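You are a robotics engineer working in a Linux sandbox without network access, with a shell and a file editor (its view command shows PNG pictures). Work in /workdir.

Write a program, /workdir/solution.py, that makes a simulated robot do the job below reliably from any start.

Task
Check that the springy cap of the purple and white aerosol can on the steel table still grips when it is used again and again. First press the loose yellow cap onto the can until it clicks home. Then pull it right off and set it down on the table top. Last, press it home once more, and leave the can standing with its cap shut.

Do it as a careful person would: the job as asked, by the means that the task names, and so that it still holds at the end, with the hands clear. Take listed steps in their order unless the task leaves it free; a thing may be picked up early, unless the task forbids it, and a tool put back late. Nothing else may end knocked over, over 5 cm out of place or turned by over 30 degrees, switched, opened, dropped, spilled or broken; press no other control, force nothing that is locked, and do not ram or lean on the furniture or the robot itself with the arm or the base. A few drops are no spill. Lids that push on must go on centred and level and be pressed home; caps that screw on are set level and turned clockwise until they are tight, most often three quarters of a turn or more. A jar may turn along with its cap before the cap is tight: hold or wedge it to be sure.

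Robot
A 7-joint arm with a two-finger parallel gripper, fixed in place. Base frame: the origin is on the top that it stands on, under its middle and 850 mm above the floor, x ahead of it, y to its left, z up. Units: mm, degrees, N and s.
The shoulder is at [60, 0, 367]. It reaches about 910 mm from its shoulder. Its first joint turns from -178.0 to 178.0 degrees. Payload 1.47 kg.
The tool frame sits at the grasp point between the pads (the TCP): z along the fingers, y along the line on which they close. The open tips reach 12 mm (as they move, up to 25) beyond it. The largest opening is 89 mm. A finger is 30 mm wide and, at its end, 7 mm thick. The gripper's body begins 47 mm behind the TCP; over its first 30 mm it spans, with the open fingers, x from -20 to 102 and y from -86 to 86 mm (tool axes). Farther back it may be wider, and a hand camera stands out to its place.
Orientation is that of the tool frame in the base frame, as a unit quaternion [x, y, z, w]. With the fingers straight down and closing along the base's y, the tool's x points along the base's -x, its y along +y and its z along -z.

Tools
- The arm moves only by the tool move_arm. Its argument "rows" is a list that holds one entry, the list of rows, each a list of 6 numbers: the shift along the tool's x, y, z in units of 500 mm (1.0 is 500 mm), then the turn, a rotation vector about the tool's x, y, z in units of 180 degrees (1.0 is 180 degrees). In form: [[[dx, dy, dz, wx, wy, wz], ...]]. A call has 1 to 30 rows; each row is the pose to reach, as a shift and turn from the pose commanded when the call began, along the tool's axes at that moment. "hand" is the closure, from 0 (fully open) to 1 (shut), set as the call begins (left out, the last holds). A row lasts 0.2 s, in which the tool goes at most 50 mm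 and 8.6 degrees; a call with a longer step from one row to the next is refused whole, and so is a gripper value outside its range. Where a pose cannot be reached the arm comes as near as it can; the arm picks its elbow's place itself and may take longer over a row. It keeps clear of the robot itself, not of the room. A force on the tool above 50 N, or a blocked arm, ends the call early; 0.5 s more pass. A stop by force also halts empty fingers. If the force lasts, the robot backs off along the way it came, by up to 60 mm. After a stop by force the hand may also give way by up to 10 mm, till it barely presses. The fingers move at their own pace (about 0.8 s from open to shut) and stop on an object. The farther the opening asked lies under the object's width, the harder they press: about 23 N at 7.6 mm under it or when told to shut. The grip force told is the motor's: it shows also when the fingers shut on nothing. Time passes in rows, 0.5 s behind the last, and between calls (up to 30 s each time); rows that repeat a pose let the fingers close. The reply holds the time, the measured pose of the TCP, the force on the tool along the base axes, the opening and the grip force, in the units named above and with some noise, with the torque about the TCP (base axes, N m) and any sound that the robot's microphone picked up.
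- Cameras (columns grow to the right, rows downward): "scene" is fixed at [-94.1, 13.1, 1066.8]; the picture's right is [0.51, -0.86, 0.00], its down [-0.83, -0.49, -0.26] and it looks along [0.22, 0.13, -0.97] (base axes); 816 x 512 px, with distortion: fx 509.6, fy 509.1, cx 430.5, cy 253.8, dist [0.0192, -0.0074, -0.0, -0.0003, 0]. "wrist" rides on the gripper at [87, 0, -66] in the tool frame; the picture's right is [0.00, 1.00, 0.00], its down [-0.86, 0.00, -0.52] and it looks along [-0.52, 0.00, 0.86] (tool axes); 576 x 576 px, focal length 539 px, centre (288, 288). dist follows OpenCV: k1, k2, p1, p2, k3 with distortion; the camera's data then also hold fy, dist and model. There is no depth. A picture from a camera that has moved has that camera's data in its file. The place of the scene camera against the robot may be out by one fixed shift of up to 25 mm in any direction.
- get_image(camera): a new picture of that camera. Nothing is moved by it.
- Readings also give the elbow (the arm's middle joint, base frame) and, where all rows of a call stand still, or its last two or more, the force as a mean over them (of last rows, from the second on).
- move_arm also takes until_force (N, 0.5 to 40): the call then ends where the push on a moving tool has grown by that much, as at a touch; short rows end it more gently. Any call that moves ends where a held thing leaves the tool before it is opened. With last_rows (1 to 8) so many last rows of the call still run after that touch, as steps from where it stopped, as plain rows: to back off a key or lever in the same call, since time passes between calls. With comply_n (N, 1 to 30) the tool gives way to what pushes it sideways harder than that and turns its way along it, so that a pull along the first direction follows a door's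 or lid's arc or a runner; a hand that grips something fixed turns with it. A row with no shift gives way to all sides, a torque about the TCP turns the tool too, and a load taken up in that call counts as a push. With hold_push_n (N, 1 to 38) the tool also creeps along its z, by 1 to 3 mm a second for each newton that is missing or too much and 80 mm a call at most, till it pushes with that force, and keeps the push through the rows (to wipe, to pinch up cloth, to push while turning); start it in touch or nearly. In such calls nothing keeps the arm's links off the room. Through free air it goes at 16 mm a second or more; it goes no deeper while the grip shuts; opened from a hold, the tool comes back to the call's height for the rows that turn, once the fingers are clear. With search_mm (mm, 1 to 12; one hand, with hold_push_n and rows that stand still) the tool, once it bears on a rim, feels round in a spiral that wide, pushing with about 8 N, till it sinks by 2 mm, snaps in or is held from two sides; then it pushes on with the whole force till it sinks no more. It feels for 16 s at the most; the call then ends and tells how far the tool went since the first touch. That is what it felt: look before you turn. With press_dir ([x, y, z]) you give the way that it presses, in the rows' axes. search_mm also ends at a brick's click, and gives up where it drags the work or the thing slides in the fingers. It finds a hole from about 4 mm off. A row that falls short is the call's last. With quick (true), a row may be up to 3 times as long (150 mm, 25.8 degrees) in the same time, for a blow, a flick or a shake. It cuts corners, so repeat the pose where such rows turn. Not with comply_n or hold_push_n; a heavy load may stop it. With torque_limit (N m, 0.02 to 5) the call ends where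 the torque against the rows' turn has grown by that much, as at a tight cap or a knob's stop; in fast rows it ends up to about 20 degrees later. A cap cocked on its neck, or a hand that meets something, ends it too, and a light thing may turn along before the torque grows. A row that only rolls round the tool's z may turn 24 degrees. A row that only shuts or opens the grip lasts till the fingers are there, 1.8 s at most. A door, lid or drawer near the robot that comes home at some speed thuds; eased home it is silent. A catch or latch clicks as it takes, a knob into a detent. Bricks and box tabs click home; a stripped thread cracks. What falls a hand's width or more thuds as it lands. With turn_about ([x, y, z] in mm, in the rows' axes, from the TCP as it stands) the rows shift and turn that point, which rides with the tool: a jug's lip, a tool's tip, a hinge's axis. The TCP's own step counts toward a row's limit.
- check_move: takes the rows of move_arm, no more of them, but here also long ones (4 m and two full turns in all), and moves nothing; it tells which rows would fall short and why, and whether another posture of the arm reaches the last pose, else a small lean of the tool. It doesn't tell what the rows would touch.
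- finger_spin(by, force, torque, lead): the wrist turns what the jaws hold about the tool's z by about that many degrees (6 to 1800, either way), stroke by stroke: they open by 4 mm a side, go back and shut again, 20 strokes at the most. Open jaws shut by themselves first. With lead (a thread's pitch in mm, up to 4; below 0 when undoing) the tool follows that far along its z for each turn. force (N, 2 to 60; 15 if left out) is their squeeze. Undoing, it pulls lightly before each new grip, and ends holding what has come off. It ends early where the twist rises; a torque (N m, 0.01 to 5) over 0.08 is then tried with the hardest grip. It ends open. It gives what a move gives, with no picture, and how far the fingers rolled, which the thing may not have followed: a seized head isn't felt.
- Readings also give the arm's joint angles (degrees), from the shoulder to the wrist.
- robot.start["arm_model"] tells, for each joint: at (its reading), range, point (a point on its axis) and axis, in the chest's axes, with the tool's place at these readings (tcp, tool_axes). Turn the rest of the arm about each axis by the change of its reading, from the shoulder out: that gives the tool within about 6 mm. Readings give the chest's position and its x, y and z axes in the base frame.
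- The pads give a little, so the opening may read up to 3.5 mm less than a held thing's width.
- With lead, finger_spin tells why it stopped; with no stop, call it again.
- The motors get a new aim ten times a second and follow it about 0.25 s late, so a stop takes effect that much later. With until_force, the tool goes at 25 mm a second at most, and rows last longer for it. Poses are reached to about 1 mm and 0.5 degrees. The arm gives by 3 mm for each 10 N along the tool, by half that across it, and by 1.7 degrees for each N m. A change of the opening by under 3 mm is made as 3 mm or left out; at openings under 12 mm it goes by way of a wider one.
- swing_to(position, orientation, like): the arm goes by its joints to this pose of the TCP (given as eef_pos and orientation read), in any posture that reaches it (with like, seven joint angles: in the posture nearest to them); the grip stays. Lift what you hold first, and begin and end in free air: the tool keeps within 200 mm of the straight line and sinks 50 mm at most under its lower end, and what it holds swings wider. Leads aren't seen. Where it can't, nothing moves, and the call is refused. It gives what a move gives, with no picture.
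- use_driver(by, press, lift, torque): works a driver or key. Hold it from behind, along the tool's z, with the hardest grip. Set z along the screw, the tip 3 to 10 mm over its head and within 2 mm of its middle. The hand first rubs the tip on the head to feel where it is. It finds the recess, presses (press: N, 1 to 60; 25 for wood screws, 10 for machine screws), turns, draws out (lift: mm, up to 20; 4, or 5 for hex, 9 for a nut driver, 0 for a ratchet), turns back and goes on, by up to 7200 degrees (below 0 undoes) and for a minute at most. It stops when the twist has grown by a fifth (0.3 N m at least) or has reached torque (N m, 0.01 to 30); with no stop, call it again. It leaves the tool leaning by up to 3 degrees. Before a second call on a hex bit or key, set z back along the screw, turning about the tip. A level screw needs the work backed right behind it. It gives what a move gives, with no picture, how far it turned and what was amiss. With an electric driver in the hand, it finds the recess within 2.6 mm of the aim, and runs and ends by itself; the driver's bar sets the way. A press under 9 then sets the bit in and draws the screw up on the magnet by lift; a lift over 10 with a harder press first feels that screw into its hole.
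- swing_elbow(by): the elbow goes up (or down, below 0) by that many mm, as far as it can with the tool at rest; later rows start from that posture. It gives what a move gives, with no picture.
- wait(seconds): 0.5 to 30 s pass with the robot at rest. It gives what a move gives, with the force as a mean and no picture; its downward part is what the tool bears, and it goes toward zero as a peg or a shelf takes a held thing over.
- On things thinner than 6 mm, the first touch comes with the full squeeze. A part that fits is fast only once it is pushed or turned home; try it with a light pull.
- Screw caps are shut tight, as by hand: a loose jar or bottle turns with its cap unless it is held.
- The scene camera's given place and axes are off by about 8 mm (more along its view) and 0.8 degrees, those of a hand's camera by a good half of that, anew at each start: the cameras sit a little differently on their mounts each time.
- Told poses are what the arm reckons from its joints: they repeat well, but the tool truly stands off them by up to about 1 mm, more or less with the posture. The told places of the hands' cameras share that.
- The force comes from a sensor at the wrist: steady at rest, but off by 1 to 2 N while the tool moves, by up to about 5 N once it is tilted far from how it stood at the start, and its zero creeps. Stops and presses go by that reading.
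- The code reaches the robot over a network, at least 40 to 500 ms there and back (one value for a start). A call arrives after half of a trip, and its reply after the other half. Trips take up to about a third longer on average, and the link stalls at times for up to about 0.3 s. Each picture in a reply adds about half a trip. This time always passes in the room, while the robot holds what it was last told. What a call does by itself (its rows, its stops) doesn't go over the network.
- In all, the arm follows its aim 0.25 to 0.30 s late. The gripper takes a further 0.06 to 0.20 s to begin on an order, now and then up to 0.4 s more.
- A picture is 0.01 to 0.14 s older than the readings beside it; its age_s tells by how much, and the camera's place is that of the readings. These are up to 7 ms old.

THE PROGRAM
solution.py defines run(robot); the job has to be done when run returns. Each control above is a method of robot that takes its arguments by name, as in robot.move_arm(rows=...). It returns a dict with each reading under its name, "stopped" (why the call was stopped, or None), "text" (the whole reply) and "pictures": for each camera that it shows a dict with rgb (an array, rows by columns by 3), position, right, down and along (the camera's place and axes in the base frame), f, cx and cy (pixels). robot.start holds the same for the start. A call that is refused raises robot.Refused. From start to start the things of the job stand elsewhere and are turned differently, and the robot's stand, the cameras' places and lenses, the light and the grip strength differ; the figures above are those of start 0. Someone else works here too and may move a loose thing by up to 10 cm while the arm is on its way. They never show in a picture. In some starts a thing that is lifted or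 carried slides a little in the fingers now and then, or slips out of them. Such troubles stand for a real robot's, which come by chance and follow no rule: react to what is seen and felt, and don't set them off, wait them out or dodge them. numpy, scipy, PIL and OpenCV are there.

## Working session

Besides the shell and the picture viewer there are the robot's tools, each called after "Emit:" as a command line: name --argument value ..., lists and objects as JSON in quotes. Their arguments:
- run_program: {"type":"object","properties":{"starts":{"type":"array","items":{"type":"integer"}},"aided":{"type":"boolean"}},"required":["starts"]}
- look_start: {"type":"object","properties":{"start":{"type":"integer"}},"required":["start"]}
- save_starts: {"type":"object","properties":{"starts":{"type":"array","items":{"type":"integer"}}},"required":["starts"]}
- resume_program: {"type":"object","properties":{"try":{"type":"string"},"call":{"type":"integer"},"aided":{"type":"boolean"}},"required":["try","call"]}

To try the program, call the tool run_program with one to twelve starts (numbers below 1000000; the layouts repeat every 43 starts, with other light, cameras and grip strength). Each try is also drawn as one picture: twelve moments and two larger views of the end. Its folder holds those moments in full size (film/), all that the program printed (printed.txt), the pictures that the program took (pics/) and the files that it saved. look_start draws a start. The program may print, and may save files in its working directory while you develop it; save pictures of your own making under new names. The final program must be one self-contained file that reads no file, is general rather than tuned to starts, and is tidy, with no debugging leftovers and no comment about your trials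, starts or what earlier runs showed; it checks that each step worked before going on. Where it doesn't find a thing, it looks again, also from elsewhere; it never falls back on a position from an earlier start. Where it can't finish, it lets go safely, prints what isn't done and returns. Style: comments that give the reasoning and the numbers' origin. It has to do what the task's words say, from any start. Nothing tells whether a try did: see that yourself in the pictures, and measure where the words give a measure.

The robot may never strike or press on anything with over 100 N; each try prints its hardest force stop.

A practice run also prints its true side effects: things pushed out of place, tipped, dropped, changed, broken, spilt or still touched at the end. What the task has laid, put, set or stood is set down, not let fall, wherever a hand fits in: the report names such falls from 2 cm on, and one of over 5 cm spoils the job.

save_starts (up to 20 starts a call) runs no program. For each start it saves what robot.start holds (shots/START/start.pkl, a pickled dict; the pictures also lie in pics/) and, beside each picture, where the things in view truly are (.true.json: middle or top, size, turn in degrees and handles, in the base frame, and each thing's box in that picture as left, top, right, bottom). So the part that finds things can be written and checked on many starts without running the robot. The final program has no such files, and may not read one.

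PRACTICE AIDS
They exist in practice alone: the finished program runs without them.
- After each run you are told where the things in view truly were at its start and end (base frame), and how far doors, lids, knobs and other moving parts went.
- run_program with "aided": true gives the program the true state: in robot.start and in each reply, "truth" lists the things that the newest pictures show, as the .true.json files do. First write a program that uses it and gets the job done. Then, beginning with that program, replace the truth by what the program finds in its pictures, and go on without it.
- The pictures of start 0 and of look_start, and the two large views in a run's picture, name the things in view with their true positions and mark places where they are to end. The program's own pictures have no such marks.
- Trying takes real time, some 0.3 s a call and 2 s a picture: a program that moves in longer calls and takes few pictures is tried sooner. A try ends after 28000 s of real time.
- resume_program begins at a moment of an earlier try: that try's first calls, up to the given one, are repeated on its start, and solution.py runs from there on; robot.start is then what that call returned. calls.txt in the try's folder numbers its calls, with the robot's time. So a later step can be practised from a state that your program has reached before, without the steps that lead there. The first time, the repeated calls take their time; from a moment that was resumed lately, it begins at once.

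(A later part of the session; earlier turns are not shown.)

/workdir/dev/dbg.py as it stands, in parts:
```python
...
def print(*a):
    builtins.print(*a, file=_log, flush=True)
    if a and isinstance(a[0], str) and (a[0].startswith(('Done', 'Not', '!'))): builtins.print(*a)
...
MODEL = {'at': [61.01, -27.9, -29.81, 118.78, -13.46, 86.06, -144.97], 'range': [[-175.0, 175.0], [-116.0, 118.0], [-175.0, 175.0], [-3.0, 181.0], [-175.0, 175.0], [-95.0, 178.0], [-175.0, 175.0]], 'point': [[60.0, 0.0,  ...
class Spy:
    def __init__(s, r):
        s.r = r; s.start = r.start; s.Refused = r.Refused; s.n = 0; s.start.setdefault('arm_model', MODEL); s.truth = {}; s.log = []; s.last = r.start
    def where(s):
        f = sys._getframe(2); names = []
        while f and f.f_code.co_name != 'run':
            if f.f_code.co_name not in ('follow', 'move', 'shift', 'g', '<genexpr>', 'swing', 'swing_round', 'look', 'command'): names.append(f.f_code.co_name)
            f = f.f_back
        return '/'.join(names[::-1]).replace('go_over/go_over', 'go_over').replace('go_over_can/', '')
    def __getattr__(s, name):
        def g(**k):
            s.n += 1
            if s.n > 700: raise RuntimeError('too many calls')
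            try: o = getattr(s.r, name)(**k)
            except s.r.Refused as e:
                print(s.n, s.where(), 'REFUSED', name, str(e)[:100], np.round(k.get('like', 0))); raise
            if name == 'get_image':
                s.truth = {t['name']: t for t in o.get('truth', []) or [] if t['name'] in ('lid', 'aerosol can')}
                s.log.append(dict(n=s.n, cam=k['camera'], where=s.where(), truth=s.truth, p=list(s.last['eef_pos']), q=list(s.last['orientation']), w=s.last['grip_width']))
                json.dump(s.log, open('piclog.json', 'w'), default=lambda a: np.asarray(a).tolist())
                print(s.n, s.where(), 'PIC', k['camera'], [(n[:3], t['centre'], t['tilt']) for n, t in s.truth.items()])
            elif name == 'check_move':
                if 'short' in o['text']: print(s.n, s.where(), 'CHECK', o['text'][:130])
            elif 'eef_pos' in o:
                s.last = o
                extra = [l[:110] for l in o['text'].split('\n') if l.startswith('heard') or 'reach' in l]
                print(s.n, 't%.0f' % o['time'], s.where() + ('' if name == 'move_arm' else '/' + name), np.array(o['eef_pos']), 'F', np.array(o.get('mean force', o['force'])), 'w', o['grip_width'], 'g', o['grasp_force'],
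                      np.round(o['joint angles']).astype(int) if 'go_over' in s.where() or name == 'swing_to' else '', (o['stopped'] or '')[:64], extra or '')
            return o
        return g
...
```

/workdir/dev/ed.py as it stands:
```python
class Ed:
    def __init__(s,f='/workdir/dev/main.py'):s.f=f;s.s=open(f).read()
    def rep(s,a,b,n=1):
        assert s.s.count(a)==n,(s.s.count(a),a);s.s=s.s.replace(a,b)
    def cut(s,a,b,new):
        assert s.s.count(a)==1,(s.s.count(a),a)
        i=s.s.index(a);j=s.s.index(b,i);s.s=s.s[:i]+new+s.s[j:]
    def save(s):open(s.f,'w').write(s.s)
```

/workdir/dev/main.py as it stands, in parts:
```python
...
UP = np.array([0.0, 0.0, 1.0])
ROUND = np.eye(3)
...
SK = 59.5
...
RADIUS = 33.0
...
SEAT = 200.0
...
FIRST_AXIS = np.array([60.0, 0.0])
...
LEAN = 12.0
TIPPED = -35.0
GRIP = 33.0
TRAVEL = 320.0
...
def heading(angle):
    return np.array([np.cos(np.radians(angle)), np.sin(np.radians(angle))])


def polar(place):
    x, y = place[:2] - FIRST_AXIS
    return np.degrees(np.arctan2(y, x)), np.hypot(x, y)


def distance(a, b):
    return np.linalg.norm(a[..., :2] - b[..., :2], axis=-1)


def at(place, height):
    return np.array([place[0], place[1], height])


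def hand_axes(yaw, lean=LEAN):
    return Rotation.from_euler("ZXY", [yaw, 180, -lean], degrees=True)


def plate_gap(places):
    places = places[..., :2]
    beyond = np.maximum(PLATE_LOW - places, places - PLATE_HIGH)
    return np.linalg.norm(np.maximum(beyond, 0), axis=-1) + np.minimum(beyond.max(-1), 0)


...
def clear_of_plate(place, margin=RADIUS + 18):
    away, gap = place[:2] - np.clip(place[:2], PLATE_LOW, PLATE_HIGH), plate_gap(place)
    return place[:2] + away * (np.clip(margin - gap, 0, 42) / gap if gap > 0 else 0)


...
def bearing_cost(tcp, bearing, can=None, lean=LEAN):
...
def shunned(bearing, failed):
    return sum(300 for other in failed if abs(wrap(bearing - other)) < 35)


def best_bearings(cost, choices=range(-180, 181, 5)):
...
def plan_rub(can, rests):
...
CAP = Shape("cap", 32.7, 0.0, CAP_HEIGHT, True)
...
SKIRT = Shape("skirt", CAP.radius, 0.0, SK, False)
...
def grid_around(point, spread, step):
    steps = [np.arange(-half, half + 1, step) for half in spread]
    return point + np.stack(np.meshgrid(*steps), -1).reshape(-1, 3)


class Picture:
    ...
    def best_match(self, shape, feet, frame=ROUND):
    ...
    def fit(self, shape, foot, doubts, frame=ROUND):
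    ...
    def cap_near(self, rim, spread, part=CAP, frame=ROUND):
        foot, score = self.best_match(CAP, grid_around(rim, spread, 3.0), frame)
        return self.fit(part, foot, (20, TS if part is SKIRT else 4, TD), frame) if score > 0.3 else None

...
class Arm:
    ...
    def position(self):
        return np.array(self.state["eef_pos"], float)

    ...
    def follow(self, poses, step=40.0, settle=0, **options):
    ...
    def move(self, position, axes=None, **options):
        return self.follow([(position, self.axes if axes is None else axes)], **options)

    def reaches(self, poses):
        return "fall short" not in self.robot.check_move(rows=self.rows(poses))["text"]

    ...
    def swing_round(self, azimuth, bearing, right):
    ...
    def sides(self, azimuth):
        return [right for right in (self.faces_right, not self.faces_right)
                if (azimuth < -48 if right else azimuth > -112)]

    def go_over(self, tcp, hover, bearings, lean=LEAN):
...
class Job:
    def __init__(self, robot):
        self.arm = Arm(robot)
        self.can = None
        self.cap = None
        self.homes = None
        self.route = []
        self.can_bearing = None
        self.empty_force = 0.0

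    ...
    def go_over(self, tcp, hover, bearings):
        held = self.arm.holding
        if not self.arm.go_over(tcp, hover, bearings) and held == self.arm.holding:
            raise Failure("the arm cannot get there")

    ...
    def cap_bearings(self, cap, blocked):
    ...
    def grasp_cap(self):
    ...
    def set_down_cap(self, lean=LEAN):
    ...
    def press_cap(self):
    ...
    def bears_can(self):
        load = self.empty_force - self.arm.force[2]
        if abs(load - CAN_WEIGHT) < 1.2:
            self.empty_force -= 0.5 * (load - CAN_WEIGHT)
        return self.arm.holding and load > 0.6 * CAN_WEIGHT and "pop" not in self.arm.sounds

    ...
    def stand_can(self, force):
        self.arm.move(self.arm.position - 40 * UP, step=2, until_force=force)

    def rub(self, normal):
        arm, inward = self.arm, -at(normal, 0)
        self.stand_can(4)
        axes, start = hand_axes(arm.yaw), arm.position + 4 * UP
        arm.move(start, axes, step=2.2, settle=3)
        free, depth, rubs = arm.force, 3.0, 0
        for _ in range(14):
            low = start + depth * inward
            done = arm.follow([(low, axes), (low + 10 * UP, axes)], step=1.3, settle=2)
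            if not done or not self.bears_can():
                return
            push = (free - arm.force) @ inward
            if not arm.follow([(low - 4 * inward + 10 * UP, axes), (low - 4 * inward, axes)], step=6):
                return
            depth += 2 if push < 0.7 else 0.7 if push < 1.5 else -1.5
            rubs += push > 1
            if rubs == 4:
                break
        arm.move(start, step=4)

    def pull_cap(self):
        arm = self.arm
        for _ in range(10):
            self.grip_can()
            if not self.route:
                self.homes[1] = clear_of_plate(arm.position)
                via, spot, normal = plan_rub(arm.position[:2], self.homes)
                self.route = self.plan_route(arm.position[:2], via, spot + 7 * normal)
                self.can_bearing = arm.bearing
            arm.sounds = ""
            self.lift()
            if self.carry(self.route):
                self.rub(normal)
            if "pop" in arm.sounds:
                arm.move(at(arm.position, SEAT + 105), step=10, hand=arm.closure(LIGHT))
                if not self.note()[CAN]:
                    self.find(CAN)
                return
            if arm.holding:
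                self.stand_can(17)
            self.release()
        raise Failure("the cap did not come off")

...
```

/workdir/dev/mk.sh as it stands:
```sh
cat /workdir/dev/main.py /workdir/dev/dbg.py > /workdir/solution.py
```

View /workdir/dev/m.jpg

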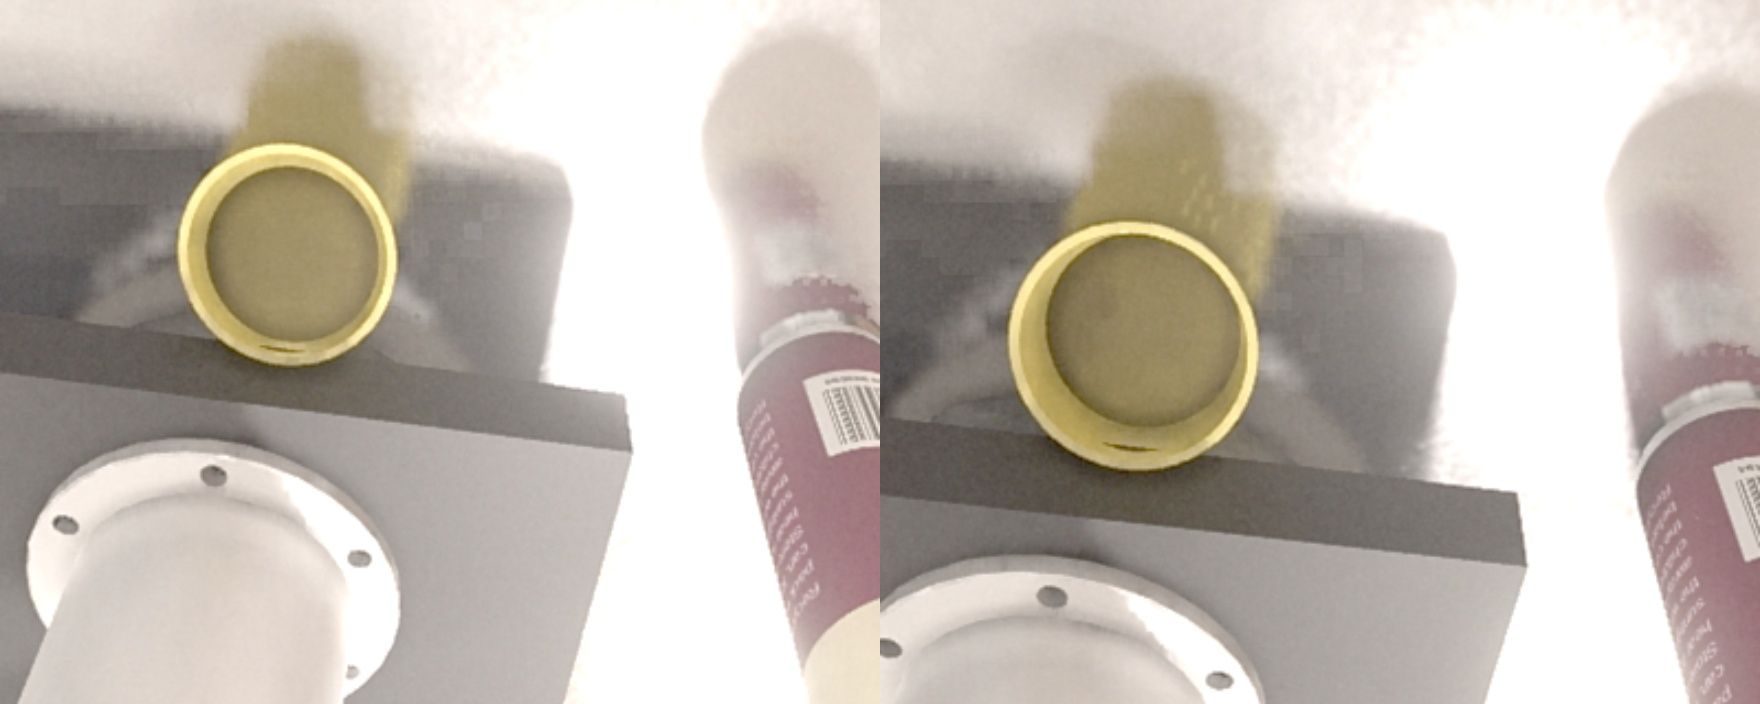

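```bash
cd /workdir/dev && python3 - <<'E'
from ed import Ed
e=Ed()
e.rep('SK = 59.5\nTD = 4\nTS = 0.7\n','')
e.rep('0.0, SK, False)','0.0, 58.5, False)')
e.cut("    def cap_near(self","    def tipped_caps",'''    def cap_near(self, rim, spread, part=CAP, frame=ROUND, doubts=(20, 4, 4)):
        foot, score = self.best_match(CAP, grid_around(rim, spread, 3.0), frame)
        return self.fit(part, foot, doubts, frame) if score > 0.3 else None

''')
e.rep('''        held = self.arm.holding and picture.cap_near(self.arm.position - (GRIP + 12) * UP, (15, 15, 30), SKIRT, frame)
''','''        rim = self.arm.position - (GRIP + 12) * UP
        held = self.arm.holding and picture.cap_near(rim, (15, 15, 30), SKIRT, frame, (20, 0.7, 4))
''')
e.rep("held.support[0] > 0.55","held.support[0] > 0.4")
e.rep('SUPPORT = {"band": 0.3, "can": 2.8, "held": 1.1}\n','')
e.rep('SUPPORT["band"]','0.3');e.rep('SUPPORT["can"]','2.8')
e.rep("TIPPED = -35.0\n","STEEP = 30.0\nTIPPED = -35.0\n")
# hover offset
e.cut("    def go_over(self, tcp, hover, bearings, lean=LEAN):","# ---------------------------------------------------------------- the job",'''    def go_over(self, tcp, hover, bearings, lean=LEAN, offset=0):
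        held, azimuth = self.holding, polar(tcp)[0]
        tries = [(side, bearing) for side in self.sides(azimuth) for bearing in bearings]
        if distance(self.position, tcp) < 60 and abs(bearings[0] - self.bearing) < 25:
            tries.insert(0, (None, bearings[0]))
        for side, bearing in tries:
            if side is not None and not self.swing_round(azimuth, bearing, side):
                if self.holding != held:
                    return False
                continue
            yaw = azimuth + bearing
            over = at(tcp[:2] + offset * heading(yaw), max(hover, self.position[2] if side is None else TRAVEL))
            way = [(at(self.position, over[2]), self.axes), (over, hand_axes(yaw))]
            down = [(over + t * (tcp - over), hand_axes(yaw, LEAN + t * (lean - LEAN))) for t in (1 / 3, 2 / 3, 1)]
            if self.reaches(way + down) and self.follow(way + [(at(over, hover), hand_axes(yaw))]):
                return True
            if self.holding != held:
                return False
        return False


''')
e.rep('''    def go_over(self, tcp, hover, bearings):
        held = self.arm.holding
        if not self.arm.go_over(tcp, hover, bearings) and held == self.arm.holding:''','''    def go_over(self, *goal, **options):
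        held = self.arm.holding
        if not self.arm.go_over(*goal, **options) and held == self.arm.holding:''')
e.rep('''        self.go_over(tcp, hover, best_bearings(
            lambda bearing: bearing_cost(tcp, bearing) + pull * abs(bearing - usual) + shunned(bearing, failed)))
''','''        bearings = best_bearings(
            lambda bearing: bearing_cost(tcp, bearing) + pull * abs(bearing - usual) + shunned(bearing, failed))
        self.go_over(tcp, hover, bearings, offset=15 * self.arm.holding)
''')
e.rep("(off < 20)","(off < 35)")
e.rep("(22 if arm.holding else 38)","(10 if arm.holding else 38)")
# near-base pickup
e.rep("def cap_bearings(self, cap, blocked):","def cap_bearings(self, cap, lean, blocked):")
e.rep('''            return bearing_cost(tcp, bearing, self.can) + 0.05 * abs(bearing - self.arm.bearing) + shunned(bearing, blocked)
''','''            return (bearing_cost(tcp, bearing, self.can, lean) + 0.05 * abs(bearing - self.arm.bearing)
                    + shunned(bearing, blocked))
''')
e.rep('''            hover = min(floor + 140, SEAT + 95)
            self.go_over(at(aim.middle, floor + GRIP), max(hover, 270), self.cap_bearings(aim, blocked))
            if not arm.move(at(aim.middle, hover), until_force=10):
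''','''            hover = min(floor + 140, SEAT + 95)
            lean, offset = (STEEP, 45) if polar(aim.middle)[1] < 150 else (LEAN, 0)
            self.go_over(at(aim.middle, floor + GRIP), max(hover, 270), self.cap_bearings(aim, lean, blocked), lean, offset)
            if not arm.move(at(arm.position, hover), until_force=10):
''')
e.rep('''            arm.move(at(tcp, floor + 95), hand_axes(yaw))
            if arm.move(tcp, hand_axes(yaw), until_force=8):
''','''            arm.move(at(tcp[:2] + 0.6 * offset * heading(yaw), floor + 95), hand_axes(yaw, lean))
            if arm.move(tcp, hand_axes(yaw, lean), until_force=8):
''')
e.rep('''                    self.homes = self.homes or [clear[:2], clear_of_plate(self.can)]
                    return cap
''','''                    self.homes = self.homes or [within_reach(clear), within_reach(self.can)]
                    return cap, lean
''')
e.rep("self.homes[1] = clear_of_plate(arm.position)","self.homes[1] = within_reach(arm.position)")
e.rep('''            if self.grasp_cap().upright:
                return
            self.set_down_cap(TIPPED)
''','''            cap, lean = self.grasp_cap()
            if cap.upright and lean == LEAN:
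                return
            self.set_down_cap(lean if cap.upright else TIPPED)
''')
e.rep('''def line(corners, count):''','''def within_reach(place):
    azimuth, radius = polar(clear_of_plate(place))
    return FIRST_AXIS + max(radius, 190) * heading(azimuth)


def line(corners, count):''')
e.rep("if plate_gap(place) > RADIUS + 15]","if plate_gap(place) > RADIUS + 15 and polar(place)[1] > 160]")
e.save()
E
cat > x3.py <<'E'

# experiment: pull and press repeatedly at the rub spot, with several kinds of stroke
V = {}
def rub(self, normal):
    arm, inward = self.arm, -at(normal, 0)
    self.stand_can(4)
    axes, start = hand_axes(arm.yaw), arm.position + 4 * UP
    arm.move(start, axes, step=2.2, settle=3)
    free, depth, rubs, P = arm.force, 2.0, 0, []
    for _ in range(16):
        low = start + depth * inward
        high = low + V['up'] * UP + V['slant'] * inward
        arm.move(low, axes, step=2.5) if V.get('split') else None
        done = arm.follow([(low, axes), (high, axes)], step=V['step'], settle=2)
        if not done or not self.bears_can():
            builtins.print('   ', *P, 'POP' if 'pop' in arm.sounds else 'lost'); return
        push = (free - arm.force) @ inward; P.append('%.1f' % push)
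        if not arm.follow([(high - 4 * inward, axes), (low - 3 * inward, axes)], step=6):
            return
        if 'pop' in arm.sounds: builtins.print('   ', *P, 'POP on the way back'); return
        depth += V['adv'] if push < 1 else V['back']
        rubs += push > 1
        if rubs == V['rubs']: break
    builtins.print('   ', *P)
    arm.move(start, step=4)
Job.rub = rub
def run(robot):
    robot = Spy(robot); job = Job(robot); job.can = np.array(CAN0, float); job.homes = [np.array(HOME0, float), job.can.copy()]
    for v in TRIALS:
        V.update(v); builtins.print(v)
        try:
            job.pull_cap(); job.press_cap()
        except Failure as e: builtins.print(e); break
        if robot.n > 560: break
E
sed -n '/^2[4-9] /,/^33 /p' ../runs/057_start21/log.txt | cut -c1-160
```

```text
24 t38 press_cap/line_up [  66.7 -224.6  250.5] F [ 0.2  0.3 -0.3] w 64.3 g 17.0   
25 press_cap/line_up PIC wrist [('aer', [66.0, -222.0, 115.0], 0), ('lid', [66.0, -223.0, 248.0], 0)]
     held [  67.7 -224.3  222.6] [-0.   0.6] sup [1.  0.7 0.  0.7]
     can [  68.  -224.     4.9] [-0. -0.] sup [0.1 0.7 0.8 0.7 1.  1.  0.7 1. ]
     diff [-0.2 -0.2 17.7]
26 t43 press_cap [  66.8 -225.1  232.5] F [ 0.2  0.4 -0.1] w 64.3 g 27.1  stopped in row 15: the force on the tool changed by as much as w ['heard: snap']
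27 t44 press_cap/release/grip [  66.8 -225.1  232.4] F [ 0.1 -0.1  0. ] w 88.3 g 0.1   
28 t46 press_cap/release [  67.3 -224.3  295.3] F [ 0.6 -0.6 -0.2] w 88.3 g 0.1   
29 pull_cap/grip_can/over_shut_can PIC wrist [('aer', [66.0, -221.0, 115.0], 0), ('lid', [66.0, -221.0, 230.0], 0)]
     can [  68.7 -224.     5.3] [-0.2  0.1] sup [0.  0.7 0.8 0.5 1.  0.7 0.8 1. ]
     seated [  68.2 -222.7  203. ] [-0.2 -0.5] sup [0.9 1.  1.  0.7]
     diff [ 0.1  1.1 -2.3]
30 t47 pull_cap/grip_can [  68.1 -223.7  289.2] F [ 0.   0.  -0.1] w 88.3 g 0.1   
31 t51 pull_cap/grip_can [  68.1 -224.4  233.8] F [-0.2  0.2  0.1] w 88.3 g 0.0   
32 t53 pull_cap/grip_can/grip [  67.9 -224.5  233.9] F [-0.7  0.3  0.5] w 64.3 g 25.2   
33 t55 pull_cap/lift [  68.1 -224.4  243.8] F [ 0.2 -0.1 -5.2] w 64.3 g 25.0   
```

```bash
cd /workdir && cat > dev/p.py <<'E'
CAN0=(68,-224);HOME0=(198,-198)
A=dict(up=12,slant=1.5,step=1.3,adv=1.2,back=-1.2,rubs=2)
TRIALS=[A]*5
E
cat dev/main.py dev/dbg.py dev/x3.py dev/p.py > solution.py
```

```text
(no output)
```

Emit:
resume_program --try "057_start21" --call 28 --aided true

```text
start 21: the program crashed; ended at 350 s after 148 calls; force stops 0; side effects: tile foam can was pushed out of place; tile foam can/cap is still touched; picture: runs/058_start21/film.png
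truly, at the start (base frame, mm): aerosol can middle [66.0, -222.0, 115.0], turned -57.0 degrees; steel side table top [83.0, -158.0, 0.0], turned -135.0 degrees; lever of the door to the golf den middle [-113.0, -602.0, 92.0], turned to -0.0 degrees (shut 0.0, open 40.0)
truly, at the end (base frame, mm): aerosol can middle [73.0, -166.0, 125.0], turned -54.0 degrees; lid middle [72.0, -166.0, 240.0], turned -163.0 degrees; white hand towel middle [322.0, -311.0, 272.0], its own corners [[385.0, -246.0, 73.0], [261.0, -384.0, 75.0], [261.0, -387.0, 106.0], [393.0, -253.0, 107.0]], 5% lying open; nail brush middle [247.0, -318.0, 15.0], turned -135.0 degrees
truly, parts that move: lever of the door to the golf den turns from 0 (shut) to 40 (open) degrees: -0 at the start, -0 to -0 on the way, -0 at the end
{'up': 12, 'slant': 1.5, 'step': 1.3, 'adv': 1.2, 'back': -1.2, 'rubs': 2}
    0.3 0.1 0.2 0.5 1.7 0.4 1.3
    0.1 -0.4 -0.2 -0.1 0.3 1.2 0.3 0.8 0.8 1.3
    0.2 0.1 0.2 0.4 1.7 1.3
    -0.1 -0.4 -0.4 -0.3 0.4 1.6 0.7 1.1
    -0.1 0.1 0.1 0.5 POP
{'up': 12, 'slant': 1.5, 'step': 1.3, 'adv': 1.2, 'back': -1.2, 'rubs': 2}
Traceback (most recent call last):
  File "solution.py", line 1008, in run
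    job.pull_cap(); job.press_cap()
    ~~~~~~~~~~~~^^
  File "solution.py", line 860, in pull_cap
    self.rub(normal)
             ^^^^^^
UnboundLocalError: cannot access local variable 'normal' where it is not associated with a value
```

```bash
cd /workdir && for d in runs/0[0-3]*; do echo "$(basename $d) lines $(wc -l < $d/solution.py) pops $(grep -c pop $d/printed.txt) :: $(head -c 230 $d/printed.txt | tr '\n' '|' | cut -c1-150)"; done | cut -c1-200 | awk '{k=substr($1,1,3); if(k!=p)print; p=k}'
```

```text
002_start1 lines  pops  :: 
005_start28 lines 62 pops 0 :: dict_keys(['stopped', 'text', 'time', 'eef_pos', 'orientation', 'force', 'moment', 'grip_width', 'grasp_force', 'joint angles', 'elbow', 'chest positi
006_start28 lines 53 pops 0 :: s p [287.  163.7 239.1] tilt 0.3 F [-1.7, -2.7, 13.1] M [-0.16, 0.15, 0.01] w 65.6 27.7  |tilt p [287.2 164.9 239.4] tilt 0.6 F [-1.0, -1.1, 11.5] M [
007_start28 lines 57 pops 0 :: s p [287.  163.7 239.1] tilt 0.3 F [-1.7, -2.7, 13.1] M [-0.16, 0.15, 0.01] w 65.6 27.7  |twist p [287.  163.8 239.1] tilt 0.4 F [-3.1, -0.3, 14.3] M 
008_start28 lines 59 pops 1 :: s p [287.  163.7 239.1] tilt 0.3 F [-1.7, -2.7, 13.1] M [-0.16, 0.15, 0.01] w 65.6 27.7  |rel p [286.5 162.5 239.1] tilt 0.4 F [-0.7, -1.2, 6.3] M [0.
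009_start28 lines 64 pops 2 :: s p [287.  163.7 239.1] tilt 0.3 F [-1.7, -2.7, 13.1] M [-0.16, 0.15, 0.01] w 65.6 27.7  |rel p [286.5 162.5 239.1] tilt 0.4 F [-0.7, -1.2, 6.3] M [0.
010_start28 lines 70 pops 1 :: s p [287.  163.7 239.1] tilt 0.3 F [-1.7, -2.7, 13.1] M [-0.16, 0.15, 0.01] w 65.6 27.7  |go p [284.9 162.6 239.1] tilt 0.3 F [0.6, -0.3, -2.9] M [0.0
011_start28 lines 67 pops 1 :: 12 [-20, 60, 60] [(1.4, '-'), (1.4, '-'), (1.4, '-'), (1.5, '-')]|12 [-20, 80, 80] [(1.4, '-'), (1.4, '-'), (1.3, '-'), (1.4, '-')]|nosnap p [258.3 14
012_start28 lines 64 pops 0 :: go p [286.1 162.4 239.1] tilt 0.5 F [1.8, -0.9, 2.6] M [0.05, -0.26, -0.03] w 65.6 28.0 q [  52  -34  -18  162  -12   51 -135]  |go p [199.5 265.6 244
013_start28 lines 66 pops 1 :: rel p [286.3 162.3 239.1] tilt 0.4 F [0.0, -0.9, 4.0] M [0.11, -0.06, 0.0] w 65.6 28.0  |hand p [286.2 162.1 239. ] tilt 0.4 F [0.1, -0.1, 0.2] M [0.0
014_start28 lines 73 pops 2 :: hand p [286.2 162.1 239. ] tilt 0.4 F [0.1, -0.1, 0.2] M [0.02, 0.02, 0.01] w 88.4 0.0  |hand p [286.1 162.1 224.4] tilt 0.4 F [-0.1, -0.1, 0.1] M [0.
015_start28 lines 71 pops 2 :: hand p [286.2 162.1 239. ] tilt 0.4 F [0.1, -0.1, 0.2] M [0.02, 0.02, 0.01] w 88.4 0.0  |hand p [286.5 162.3 227.9] tilt 0.4 F [0.0, -0.5, 0.3] M [0.0
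016_start28 lines 71 pops 2 :: hand p [286.2 162.1 239. ] tilt 0.4 F [0.1, -0.1, 0.2] M [0.02, 0.02, 0.01] w 88.4 0.0  |hand p [286.5 162.3 227.9] tilt 0.4 F [0.0, -0.5, 0.3] M [0.0
017_start28 lines 73 pops 0 :: hand p [286.2 162.1 239. ] tilt 0.4 F [0.1, -0.1, 0.2] M [0.02, 0.02, 0.01] w 88.4 0.0  |hand p [286.5 162.3 227.9] tilt 0.4 F [0.0, -0.5, 0.3] M [0.0
018_start28 lines 58 pops 1 :: s p [276.   49.5  56. ] tilt 4.0 F [0.6, -1.2, -4.4] M [0.04, 0.02, 0.02] w 65.2 27.9 stopped in row 12: the force on the tool chan |push p [276.2  50
019_start28 lines 70 pops 3 :: hand p [286.2 162.1 239. ] tilt 0.4 F [0.1, -0.1, 0.2] M [0.02, 0.02, 0.01] w 88.4 0.0  |hand p [286.5 162.3 227.9] tilt 0.4 F [0.0, -0.5, 0.3] M [0.0
020_start28 lines 69 pops 0 :: grip 235 0.255 p [285.7 161.6 234.8] tilt 0.4 F [0.3, 0.3, -0.2] M [0.03, 0.04, 0.01] w 66.4 0.3  |   lift p [286.1 162.  242.8] tilt 0.4 F [-0.2, -0.
021_start28 lines 57 pops 1 :: s p [276.   49.5  56. ] tilt 4.0 F [0.6, -1.2, -4.4] M [0.04, 0.02, 0.02] w 65.2 27.9 stopped in row 12: the force on the tool chan |push p [276.2  50
022_start28 lines 68 pops 0 :: go p [250.2 249.8 349.7] tilt 0.0 F [-0.2, 0.1, 0.2] M [-0.01, -0.02, 0.01] w 88.8 0.1 q [  62  -32   -8  142   -5   70 -123]  |20 0.8 [-0.1  0.  20.8
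023_start16 lines 100 pops 1 :: go p [281.1  50.2 329.8] tilt 0.1 F [-0.1, 0.0, 0.3] M [0.0, -0.02, 0.0] w 88.9 0.2 q [-10 -55  18 156  15  78 134]  |go p [280.1  50.   42. ] tilt 0.
024_start28 lines 102 pops 0 :: s p [276.   49.5  56. ] tilt 4.0 F [0.6, -1.2, -4.4] M [0.04, 0.02, 0.02] w 65.2 27.9 stopped in row 12: the force on the tool chan |push [276.2  50. 
025_start28 lines 121 pops 0 :: slow ['1.4/4.0', 'POP', '0.4/-0.3', '0.5/-0.0', '0.6/0.4', '0.2/0.2']|mid ['2.4/4.9', 'POP', '0.0/-0.2', '0.3/-0.0', '0.4/-0.0', '0.4/-0.0']|fast ['3.
026_start28 lines 130 pops 0 :: slow ['1.2/4.5', 'POP', '0.5/4.5', 'POP', '1.0/5.4', '0.3/5.3']|mid ['2.3/4.4', '0.2/4.8', '0.9/4.5', 'POP', 'POP', 'POP']|fast ['3.7/5.9', '0.8/4.6',
027_start28 lines 127 pops 0 :: 0 roll [(0, -4.7, -4.9, -4.6), (0, -4.8, -4.9, -4.7)]|0 x [(0, -5.0, -5.1, -4.7), (0, -4.9, -4.9, -5.0)]|0 y [(0, -4.9, -4.9, -4.9), (0, -5.0, -5.0, -
028_start28 lines 114 pops 0 :: s p [275.8  52.1  50.3] tilt 6.3 F [14.6, -17.5, -1.6] M [-0.71, -0.58, 0.06] w 65.2 27.6  |0.2/1.9 POP|
029_start28 lines 118 pops 0 :: s p [275.8  52.1  50.3] tilt 6.3 F [14.6, -17.5, -1.6] M [-0.71, -0.58, 0.06] w 65.2 27.6  |4.4/22.5 3.4/21.2 POP|
030_start28 lines 124 pops 0 :: 20 [148, 148] [(1.3, True, None), (0.1, True, None), (0.6, True, None), (0.2, True, None)]|20 [80, 80] [(0.7, True, None), (0.8, True, None), (0.0, Fa
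031_start28 lines 122 pops 0 :: 228 stand [148, 148] [(0.6, [-15.0, -10.0]), (0.2, [-12.0, -8.0]), (0.0, [-16.0, -15.0]), (0.4, [-12.0, -10.0])]|228 hang [148, 148] [(-5.1, [-9.0, -5
032_start28 lines 123 pops 0 :: 223 [((223.6), 148, [-9.0, -9.0]), ((223.0), 'no'), ((223.0), 'no'), ((222.9), 'no')]|226 [((226.5), 'no'), ((225.9), 110, [10.0, 0.0]), ((226.1), 'no
033_start28 lines 121 pops 0 :: [  53  -31  -18  161  -12   50 -135] [  1  -9   5 -20   3  29   0] t 48.80 dt 1.10 [0.02, 0.02, 0.0] [-4.0, -3.0]|[  52  -33  -18  162  -12   49 -134]
034_start28 lines 119 pops 0 :: (10, 0) False [0.0, -0.6, -5.2] None|(20, 0) False [-0.2, -0.3, -4.9] None|(35, 0) False [-0.2, -0.5, -5.0] None|(-15, 0) False [-0.3, -0.8, -4.9] Non
035_start28 lines 142 pops 0 :: hard seat rubs 1|{'slow': ['rub1', 'rub1', 'rub1'], 'fast': ['rub1', 60, 'rub1'], 'vfast': ['rub1', 100, 'rub1'], 'off': ['rub1', 'rub1', 'rub1'], 'to
036_start28 lines 115 pops 0 :: s p [286.3 161.1 331.2] tilt 0.4 F [-0.2, -0.3, 0.0] M [0.05, -0.02, 0.0] w 56.4 23.0  ['taken']|{} (0, 0) z 240.2 tcp [ 0.1 -0.4] can [0. 0.] 0 lid [
037_start35 lines 119 pops 0 :: [-0.2  0.  -1. ]|{'stopped': None, 'text': 'every row is in reach', 'every row is in reach': '', 'truth': [{'name': 'aerosol can', 'centre': [78.0, -1
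038_start0 lines 690 pops 1 :: 1 find/look PIC scene [('aer', [201.0, 187.0, 115.0], 0)]|2 t6 find/travel [ 42.5 213.8 339.4] F [ 0.  -0.1  0. ] w 88.7 [ 78 -59  22 156   7  80 -96]
039_start10 lines 699 pops 1 :: 1 find/look PIC scene [('aer', [94.0, -189.0, 115.0], 0), ('lid', [100.0, -280.0, 30.0], 0)]|2 t5 find/travel [  71.5 -214.1  339.9] F [ 0.2 -0.1  0.4bash: runs/002_start1/solution.py: No such file or directory
grep: runs/002_start1/printed.txt: No such file or directory
head: cannot open 'runs/002_start1/printed.txt' for reading: No such file or directory
```

```bash
cd /workdir && for r in 025 026 027 028 029 034 035; do echo "== $r"; cut -c1-330 runs/${r}_start28/printed.txt | head -14; done; sed -n '/^def run/,$p' runs/035_start28/solution.py | cut -c1-200; sed -n '/^def run/,$p' runs/029_start28/solution.py | cut -c1-200
```

```text
== 025
slow ['1.4/4.0', 'POP', '0.4/-0.3', '0.5/-0.0', '0.6/0.4', '0.2/0.2']
mid ['2.4/4.9', 'POP', '0.0/-0.2', '0.3/-0.0', '0.4/-0.0', '0.4/-0.0']
fast ['3.6/4.3', '1.2/-0.3', '0.3/-0.1', '0.3/-0.2', '1.0/0.1', '0.4/-0.1']
up ['POP', '-0.5/0.3', '-0.6/-0.2', '-0.4/-0.0', '-0.5/0.2', '-0.6/0.1']
down ['POP', '0.6/-4.5', '0.5/-4.7', '0.1/-4.8', '0.4/-5.1', '0.5/-5.6']
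tang ['POP', '0.2/-5.0', '-0.1/-5.2', '-0.2/-5.3', '-0.2/-5.4', '-0.1/-6.1']
roll ['POP', '0.0/0.2', '1.0/-3.4', '0.9/-2.4', '0.9/-2.9', '0.9/-2.8']
== 026
slow ['1.2/4.5', 'POP', '0.5/4.5', 'POP', '1.0/5.4', '0.3/5.3']
mid ['2.3/4.4', '0.2/4.8', '0.9/4.5', 'POP', 'POP', 'POP']
fast ['3.7/5.9', '0.8/4.6', 'POP', 'POP', 'POP', '0.7/5.4']
up ['POP', 'POP', 'POP', 'POP', '0.0/5.1', 'POP']
down ['1.9/4.0', 'POP', '0.6/4.4', '2.4/3.6', 'POP', '1.3/4.5']
tang ['POP', '0.7/5.1', 'POP', 'POP', 'POP', 'POP']
roll ['POP', 'POP', 'POP', 'POP', 'POP', 'POP']
== 027
0 roll [(0, -4.7, -4.9, -4.6), (0, -4.8, -4.9, -4.7)]
0 x [(0, -5.0, -5.1, -4.7), (0, -4.9, -4.9, -5.0)]
0 y [(0, -4.9, -4.9, -4.9), (0, -5.0, -5.0, -4.9)]
0 xf [(0, -4.9, -5.3, -5.1), (0, -5.0, -4.9, -5.1)]
0 rollf [(0, -4.9, -5.1, -5.0), (0, -4.7, -4.9, -4.4)]
0.7 roll [(0, -0.5, -5.0, 0.5), (0, 1.8, -5.4, 1.3)]
0.7 x [(0, 6.3, -5.2, -3.5), (0, 2.2, -5.2, 3.8)]
0.7 y [(0, 2.3, -5.0, -1.0), (0, 2.5, -5.1, 1.4)]
0.7 xf [(0, 2.3, -5.1, 2.9), (0, 2.4, -5.2, 1.3)]
0.7 rollf [(0, 2.5, -5.4, 2.3), (0, 2.0, -5.3, 1.6)]
3 roll [(0, -4.8, -5.1, -3.9), (0, -3.5, -5.5, -3.9)]
3 x [(0, -4.2, -5.6, -4.0), (0, -3.9, -5.5, -3.8)]
3 y [(0, -3.5, -5.7, -4.2), (0, -4.1, -5.3, -4.4)]
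3 xf [(0, -3.7, -5.8, -3.2), (0, -2.0, -5.4, -3.4)]
== 028
s p [275.8  52.1  50.3] tilt 6.3 F [14.6, -17.5, -1.6] M [-0.71, -0.58, 0.06] w 65.2 27.6  
0.2/1.9 POP
== 029
s p [275.8  52.1  50.3] tilt 6.3 F [14.6, -17.5, -1.6] M [-0.71, -0.58, 0.06] w 65.2 27.6  
4.4/22.5 3.4/21.2 POP
== 034
(10, 0) False [0.0, -0.6, -5.2] None
(20, 0) False [-0.2, -0.3, -4.9] None
(35, 0) False [-0.2, -0.5, -5.0] None
(-15, 0) False [-0.3, -0.8, -4.9] None
(0, 15) False [0.0, -0.5, -5.0] None
(0, -15) False [-0.2, -0.4, -4.9] None
('dip', 20) False [-0.1, -0.4, -5.0] None
('dip', 40) False [-0.1, -0.2, -5.2] None
('dip', 70) False [0.0, -0.5, -5.2] None
('dip', 100) False [-0.2, -0.6, -4.8] None
('dip', 148) False [0.0, -0.5, -5.0] None
shake False [-0.1, -0.6, -5.1] None
shake False [-0.1, -0.9, -4.9] None
shake True [-0.1, -0.4, -0.3] None
== 035
hard seat rubs 1
{'slow': ['rub1', 'rub1', 'rub1'], 'fast': ['rub1', 60, 'rub1'], 'vfast': ['rub1', 100, 'rub1'], 'off': ['rub1', 'rub1', 'rub1'], 'top': ['rub1', 'rub1', 'rub1']}
{'slow': ['rub1', 'rub1', 'rub1', 'rub1', 'rub1'], 'fast': ['rub1', 60, 'rub1', 'rub1', 'rub1'], 'vfast': ['rub1', 100, 'rub1', 'rub1', 'rub1'], 'off': ['rub1', 'rub1', 'rub1', 'rub1', 'rub1'], 'top': ['rub1', 'rub1', 'rub1', 'rub1', 'rub1']}
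def run(robot):
    a=A(robot);R=down(180);C=np.array([95,275.]);Y=245.5
    lin=lambda p,q,n:[tuple(np.array(p)+(np.array(q)-np.array(p))*(i+1)/n) for i in range(n)]
    O=(0,0,0)
    def rub():
        z=a.p[2]
        for k in range(12):
            a.go([95,Y+6,z],R,hold=1,tag=None)
            if not a.off:rows_(a,lin(O,(0,-8.5,0),3)+lin((0,-8.5,0),(0,-8.5,10),8))
            if a.off:return k+1
        raise RuntimeError('stuck')
    def seat(style):
        a.go([*a.p[:2],max(a.p[2],275)],R,hold=1,tag=None);c=a.can()
        off=np.array(a.truth['lid']['centre'])-a.p;t=c-off[:2]+([2.5,0] if style=='off' else 0);z=230-off[2]
        a.go([*t,z+8],R,hold=1,tag=None);a.go([*t,z+8],R,hold=1,tag=None)
        if style=='top':
            a.go([*t,z-3],R,step=1,until_force=3,tag=None);rows_(a,[O]*3,hand=0);a.go([*t,300],R,tag=None);rows_(a,[O]*5,hand=1)
            a.go([*t,270],R,step=2,until_force=16,tag=None);a.go([*t,300],R,tag=None)
        elif style=='vfast':
            rows_(a,[(0,0,-13)]*2);rows_(a,[(0,0,5)])
        else:a.go([*t,z-8],R,step=.6 if style in('slow','off') else 5,until_force=16,tag=None)
        if a.off:a.log('nosnap')
        c=regrip(a,R,230);a.rel([0,0,4],hold=1,tag=None)
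    a.go([286,162,233],R,tag=None);a.go([200,265,233],R,tag=None);print('hard seat rubs',rub())
    res={}
    for rep in range(5):
        for style in('slow','fast','vfast','off','top'):
            seat(style);r='lift'
            if not a.off:a.go([*C,a.p[2]],R,hold=1,tag=None);p0=a.p
            for amp in (60,100,148):
                if a.off:break
                r=amp;rows_(a,[(0,0,amp)]*2,quick=True)
                if not a.off:a.go(p0,R,hold=1,tag=None)
            if not a.off:r='rub%d'%rub()
            res.setdefault(style,[]).append(r)
        if rep in(2,4):print(res)
def run(robot):
    a=A(robot);a.log('s')
    def ax():
        f=np.array(a.s.get('mean force',a.s['force']));z=a.R[:,2];t=f@z
        return '%.1f/%.1f'%(t,np.linalg.norm(f-t*z))
    for i in range(4):
        a.note(robot.wait(seconds=5));print(ax(),end=' ')
        if 'pop' in a.s['text']:print('POP');return
    print()
    for i in range(70):
        a.rel(-a.R[:,2]*.15,hold=2,tag=None);print(ax(),end=' ')
        if 'pop' in a.s['text']:print('POP');return
```

```bash
cd /workdir && sed -n '/^def run/,$p' runs/026_start28/solution.py | cut -c1-220; tail -8 runs/026_start28/printed.txt | cut -c1-200; for r in 030 031; do cut -c1-250 runs/${r}_start28/printed.txt | head -8; done
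```

```text
def run(robot):
    a=A(robot);R=down(180);regrip(a,R)
    a.go([286,162,236],R,tag=None);a.go([200,265,236],R,tag=None);Y=245.5
    lin=lambda p,q,n:[tuple(np.array(p)+(np.array(q)-np.array(p))*(i+1)/n) for i in range(n)]
    O=(0,0,0,0)
    V={'slow':lin(O,(0,-8,0,0),12),'mid':lin(O,(0,-8,0,0),2),'fast':lin(O,(0,-9,0,0),1),
       'up':lin(O,(0,-8,0,0),3)+lin((0,-8,0,0),(0,-8,12,0),8),
       'down':lin(O,(0,-8,8,0),3)+lin((0,-8,8,0),(0,-8,0,0),8),
       'tang':lin(O,(0,-8,0,0),3)+lin((0,-8,0,0),(-20,-8,0,0),8),
       'roll':lin(O,(0,-8,0,0),3)+lin((0,-8,0,0),(0,-8,0,20),8)}
    res={k:[] for k in V}
    for rep in range(6):
        for k,v in V.items():
            a.go([95,Y+6,230],R,hold=2,tag=None)
            if a.off:res[k].append('pre')
            else:
                p=rows_(a,v);res[k].append('POP' if p else '%.1f/%.1f'%(a.s['force'][1],-a.s['force'][2]))
            for _ in range(4):
                if not a.off:break
                repress(a,R);a.rel([0,6,0],n=2,tag=None)
                if a.off:res[k].append('drag');continue
                a.rel([0,0,4],tag=None)
                if a.off:res[k].append('lift')
    for k in V:print(k,res[k])
slow ['1.2/4.5', 'POP', '0.5/4.5', 'POP', '1.0/5.4', '0.3/5.3']
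mid ['2.3/4.4', '0.2/4.8', '0.9/4.5', 'POP', 'POP', 'POP']
fast ['3.7/5.9', '0.8/4.6', 'POP', 'POP', 'POP', '0.7/5.4']
up ['POP', 'POP', 'POP', 'POP', '0.0/5.1', 'POP']
down ['1.9/4.0', 'POP', '0.6/4.4', '2.4/3.6', 'POP', '1.3/4.5']
tang ['POP', '0.7/5.1', 'POP', 'POP', 'POP', 'POP']
roll ['POP', 'POP', 'POP', 'POP', 'POP', 'POP']
20 [148, 148] [(1.3, True, None), (0.1, True, None), (0.6, True, None), (0.2, True, None)]
20 [80, 80] [(0.7, True, None), (0.8, True, None), (0.0, False, None), (-5.0, False, None)]
Traceback (most recent call last):
  File "solution.py", line 115, in run
228 stand [148, 148] [(0.6, [-15.0, -10.0]), (0.2, [-12.0, -8.0]), (0.0, [-16.0, -15.0]), (0.4, [-12.0, -10.0])]
228 hang [148, 148] [(-5.1, [-9.0, -5.0]), (-5.1, [-8.0, -11.0]), (-4.8, [-6.0, -3.0]), (-5.0, [-6.0, -7.0])]
228 press [148, 148] [(-0.2, [-15.0, -11.0]), (0.6, 'no'), (0.5, 'no'), (0.1, [11.0, 2.0])]
238 stand [148, 148] [(0.0, 'no'), (0.0, 'no'), (-0.3, 'no'), (0.2, 'no')]
228 stand [148, 296, 296] [(2.4, 'no'), (0.1, [-9.0, -7.0]), (-0.3, 'no'), (-0.3, 'no')]
```

```bash
cd /workdir && python3 - <<'E'
import sys;sys.path.insert(0,'dev')
from ed import Ed
e=Ed()
e.rep("via, spot, normal = plan_rub(arm.position[:2], self.homes)","via, spot, self.normal = plan_rub(arm.position[:2], self.homes)")
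e.rep("spot + 7 * normal)","spot + 7 * self.normal)")
e.rep("self.rub(normal)","self.rub(self.normal)")
e.rep("        self.route = []\n","        self.route = []\n        self.normal = None\n")
e.save()
e=Ed('/workdir/dev/dbg.py');e.rep("s.n > 700","s.n > LIMIT");e.rep("class Spy:","LIMIT = 700\nclass Spy:");e.save()
E
cat > dev/x3.py <<'E'

# experiment: pull and press repeatedly at the rub spot, with several kinds of stroke
LIMIT = 5000
RES = {}
def rub(self, normal):
    name = ORDER[self.k % len(ORDER)]; self.k += 1; V = KINDS[name]
    arm, inward = self.arm, -at(normal, 0); side = np.cross(UP, inward)
    self.stand_can(4)
    yaw, start = arm.yaw, arm.position + 4 * UP
    arm.move(start, hand_axes(yaw), step=2.2, settle=3)
    free, depth, rubs, P = arm.force, 3.0, 0, []
    RES.setdefault(name, []).append(P)
    pose = lambda i, u=0, t=0, r=0: (start + (depth + i) * inward + u * UP + t * side, hand_axes(yaw + r))
    for _ in range(12):
        path = [pose(0)]
        for a, b in zip([(0, 0, 0, 0)] + V['way'], V['way']): path += [pose(*(np.array(a) + (np.array(b) - a) * t)) for t in np.arange(1, V['n'] + 1) / V['n']]
        arm.follow([pose(0)], step=1.3)
        if 'pop' in arm.sounds: P.append('POPin'); return
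        done = arm.follow(path[1:], step=40, settle=2)
        if not done or not self.bears_can():
            P.append('POP' if 'pop' in arm.sounds else 'lost'); return
        push = (free - arm.force) @ inward; P.append('%.1f' % push)
        if not arm.follow([pose(-4, *V['way'][-1][1:]), pose(-4)], step=6):
            return
        if 'pop' in arm.sounds: P.append('POPback'); return
        depth += 2 if push < 0.7 else 0.7 if push < 1.5 else -1.5
        rubs += push > 0.9
        if rubs == 3: break
    arm.move(start, step=4)
Job.rub = rub
def run(robot):
    robot = Spy(robot); job = Job(robot); job.can = np.array(CAN0, float); job.homes = [np.array(HOME0, float), job.can.copy()]; job.k = 0
    while job.k < ROUNDS:
        try:
            job.pull_cap(); job.press_cap()
        except Failure as e:
            builtins.print(e)
            if 'come off' not in str(e): break
    for k, v in RES.items(): builtins.print(k, sum('POP' in ''.join(P) for P in v), '/', len(v), ' | '.join(' '.join(P[-4:]) for P in v))
E
cat > dev/p.py <<'E'
CAN0=(68,-224);HOME0=(198,-198)
KINDS=dict(up=dict(way=[(0,10,0,0)],n=8),roll=dict(way=[(0,0,0,20)],n=8),tang=dict(way=[(0,0,-18,0)],n=8),fastup=dict(way=[(0,12,0,0)],n=1))
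ORDER=list(KINDS);ROUNDS=20
E
cat dev/main.py dev/dbg.py dev/x3.py dev/p.py > solution.py
```

```text
(no output)
```

Emit:
resume_program --try "057_start21" --call 28

```text
start 21: the program ran to its end; ended at 1085 s after 623 calls; force stops 0; side effects: tile foam can was pushed out of place; picture: runs/059_start21/film.png
truly, at the start (base frame, mm): aerosol can middle [66.0, -222.0, 115.0], turned -57.0 degrees; steel side table top [83.0, -158.0, 0.0], turned -135.0 degrees; lever of the door to the golf den middle [-113.0, -602.0, 92.0], turned to -0.0 degrees (shut 0.0, open 40.0)
truly, at the end (base frame, mm): aerosol can middle [70.0, -163.0, 115.0], turned -11.0 degrees; lid middle [70.0, -163.0, 230.0], turned -162.0 degrees; white hand towel middle [322.0, -311.0, 272.0], its own corners [[385.0, -246.0, 73.0], [261.0, -384.0, 75.0], [261.0, -387.0, 106.0], [393.0, -253.0, 107.0]], 5% lying open; nail brush middle [247.0, -318.0, 15.0], turned -135.0 degrees
truly, parts that move: lever of the door to the golf den turns from 0 (shut) to 40 (open) degrees: -0 at the start, -0 to -0 on the way, -0 at the end
up 1 / 5 1.2 0.8 1.3 1.0 | 0.8 1.2 1.1 1.1 | 1.2 1.4 0.7 1.1 | -0.2 0.2 POP | 0.8 1.2 1.1 1.9
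roll 2 / 5 1.8 0.3 1.3 2.1 | 1.3 1.8 0.2 1.6 | 0.3 2.0 0.5 1.7 | 0.3 2.1 0.2 POP | 0.0 0.0 0.1 POP
tang 4 / 5 -0.1 0.1 0.3 POP | 0.4 2.9 -0.1 POP | 0.1 0.2 1.1 POP | -0.1 0.1 POP | 0.0 1.8 0.0 1.1
fastup 3 / 5 1.4 1.6 -0.4 0.9 | 1.4 0.7 1.2 1.3 | -0.5 -0.3 POP | -0.2 -0.1 0.2 POP | -0.2 -0.5 POP
```

```bash
cd /workdir && sed -i "s/depth += 2 if push < 0.7 else 0.7 if push < 1.5 else -1.5/depth += V['adv'] if push < 0.7 else -V['adv'] if push < 1.5 else -1.5/; s/for _ in range(12):/for _ in range(16):/" dev/x3.py && cat > dev/p.py <<'E'
CAN0=(68,-224);HOME0=(198,-198)
KINDS=dict(fastup=dict(way=[(0,12,0,0)],n=1,adv=1),tang=dict(way=[(0,0,-14,0)],n=4,adv=1),diag=dict(way=[(0,12,-12,0)],n=2,adv=1),
 zig=dict(way=[(0.1*k,10*(k%2),0,0) for k in range(1,16)],n=1,adv=1.5))
ORDER=list(KINDS);ROUNDS=24
E
cat dev/main.py dev/dbg.py dev/x3.py dev/p.py > solution.py
```

```text
(no output)
```

Emit:
resume_program --try "057_start21" --call 28

```text
start 21: the program ran to its end; ended at 2285 s after 1362 calls; force stops 0; side effects: tile foam can was pushed out of place; picture: runs/060_start21/film.png
truly, at the start (base frame, mm): aerosol can middle [66.0, -222.0, 115.0], turned -57.0 degrees; steel side table top [83.0, -158.0, 0.0], turned -135.0 degrees; lever of the door to the golf den middle [-113.0, -602.0, 92.0], turned to -0.0 degrees (shut 0.0, open 40.0)
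truly, at the end (base frame, mm): aerosol can middle [80.0, -160.0, 115.0], turned -70.0 degrees; lid middle [80.0, -160.0, 230.0], turned -159.0 degrees; white hand towel middle [322.0, -311.0, 272.0], its own corners [[385.0, -246.0, 73.0], [261.0, -384.0, 75.0], [261.0, -387.0, 106.0], [393.0, -253.0, 107.0]], 5% lying open; nail brush middle [247.0, -318.0, 15.0], turned -135.0 degrees
truly, parts that move: lever of the door to the golf den turns from 0 (shut) to 40 (open) degrees: -0 at the start, -0 to -0 on the way, -0 at the end
fastup 3 / 8 0.3 0.9 0.3 1.4 | 0.2 0.0 0.6 POPin | -0.0 0.4 -0.3 POP | 0.9 0.3 0.5 1.1 | 1.3 0.3 0.3 1.4 | -0.2 -0.6 0.5 POP | -0.3 1.1 0.0 1.2 | 0.2 1.2 -0.2 1.4
tang 3 / 8 0.3 1.1 0.0 2.2 | 1.3 1.3 0.0 1.6 | -0.4 -0.4 0.6 POP | -0.3 -0.7 -0.4 POP | 0.0 0.0 0.0 POP | -0.2 2.0 0.3 1.2 | 0.1 0.2 -0.1 1.2 | 0.2 0.4 0.6 1.7
diag 4 / 8 0.1 1.5 0.6 1.8 | 0.0 0.3 0.1 POP | 0.1 -0.2 -0.0 POP | -0.2 0.8 0.1 1.0 | 0.1 0.1 0.6 POP | 1.4 -0.0 0.4 1.7 | -0.4 0.9 -0.5 1.3 | -0.0 0.0 POP
zig 2 / 7 -0.3 1.2 0.0 1.0 | 0.6 1.4 0.3 1.5 | 0.1 -0.4 0.2 POP | -0.2 -0.1 POP | 0.8 0.3 -0.1 1.3 | -0.3 0.7 0.1 1.2 | 0.2 0.4 0.9 -0.1
```

```bash
cd /workdir && python3 - <<'E'
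import sys;sys.path.insert(0,'dev')
from ed import Ed
e=Ed('/workdir/dev/x3.py')
e.rep("    arm.move(start, hand_axes(yaw), step=2.2, settle=3)\n","    T = Rotation.from_rotvec(-V['tilt'] * side, degrees=True); start = start - inward * np.radians(V['tilt']) * 150\n    arm.move(arm.position + 4 * UP, step=2.2); arm.move(start, T * hand_axes(yaw), step=1, settle=3)\n")
e.rep("hand_axes(yaw + r))","T * hand_axes(yaw + r))")
e.rep("depth += V['adv'] if push < 0.7 else -V['adv'] if push < 1.5 else -1.5","depth += V['adv'] if push < 3 else -1")
e.rep("rubs == 3","rubs == 4");e.rep("P[-4:]","P[-5:]")
e.save()
E
cat > dev/p.py <<'E'
CAN0=(68,-224);HOME0=(198,-198)
K=dict(way=[(0,10,0,0)],n=4,adv=1.5)
KINDS={'in1.5':dict(K,tilt=1.5),'out1.5':dict(K,tilt=-1.5),'in0.7':dict(K,tilt=.7)}
ORDER=list(KINDS);ROUNDS=15
E
cat dev/main.py dev/dbg.py dev/x3.py dev/p.py > solution.py
```

```text
(no output)
```

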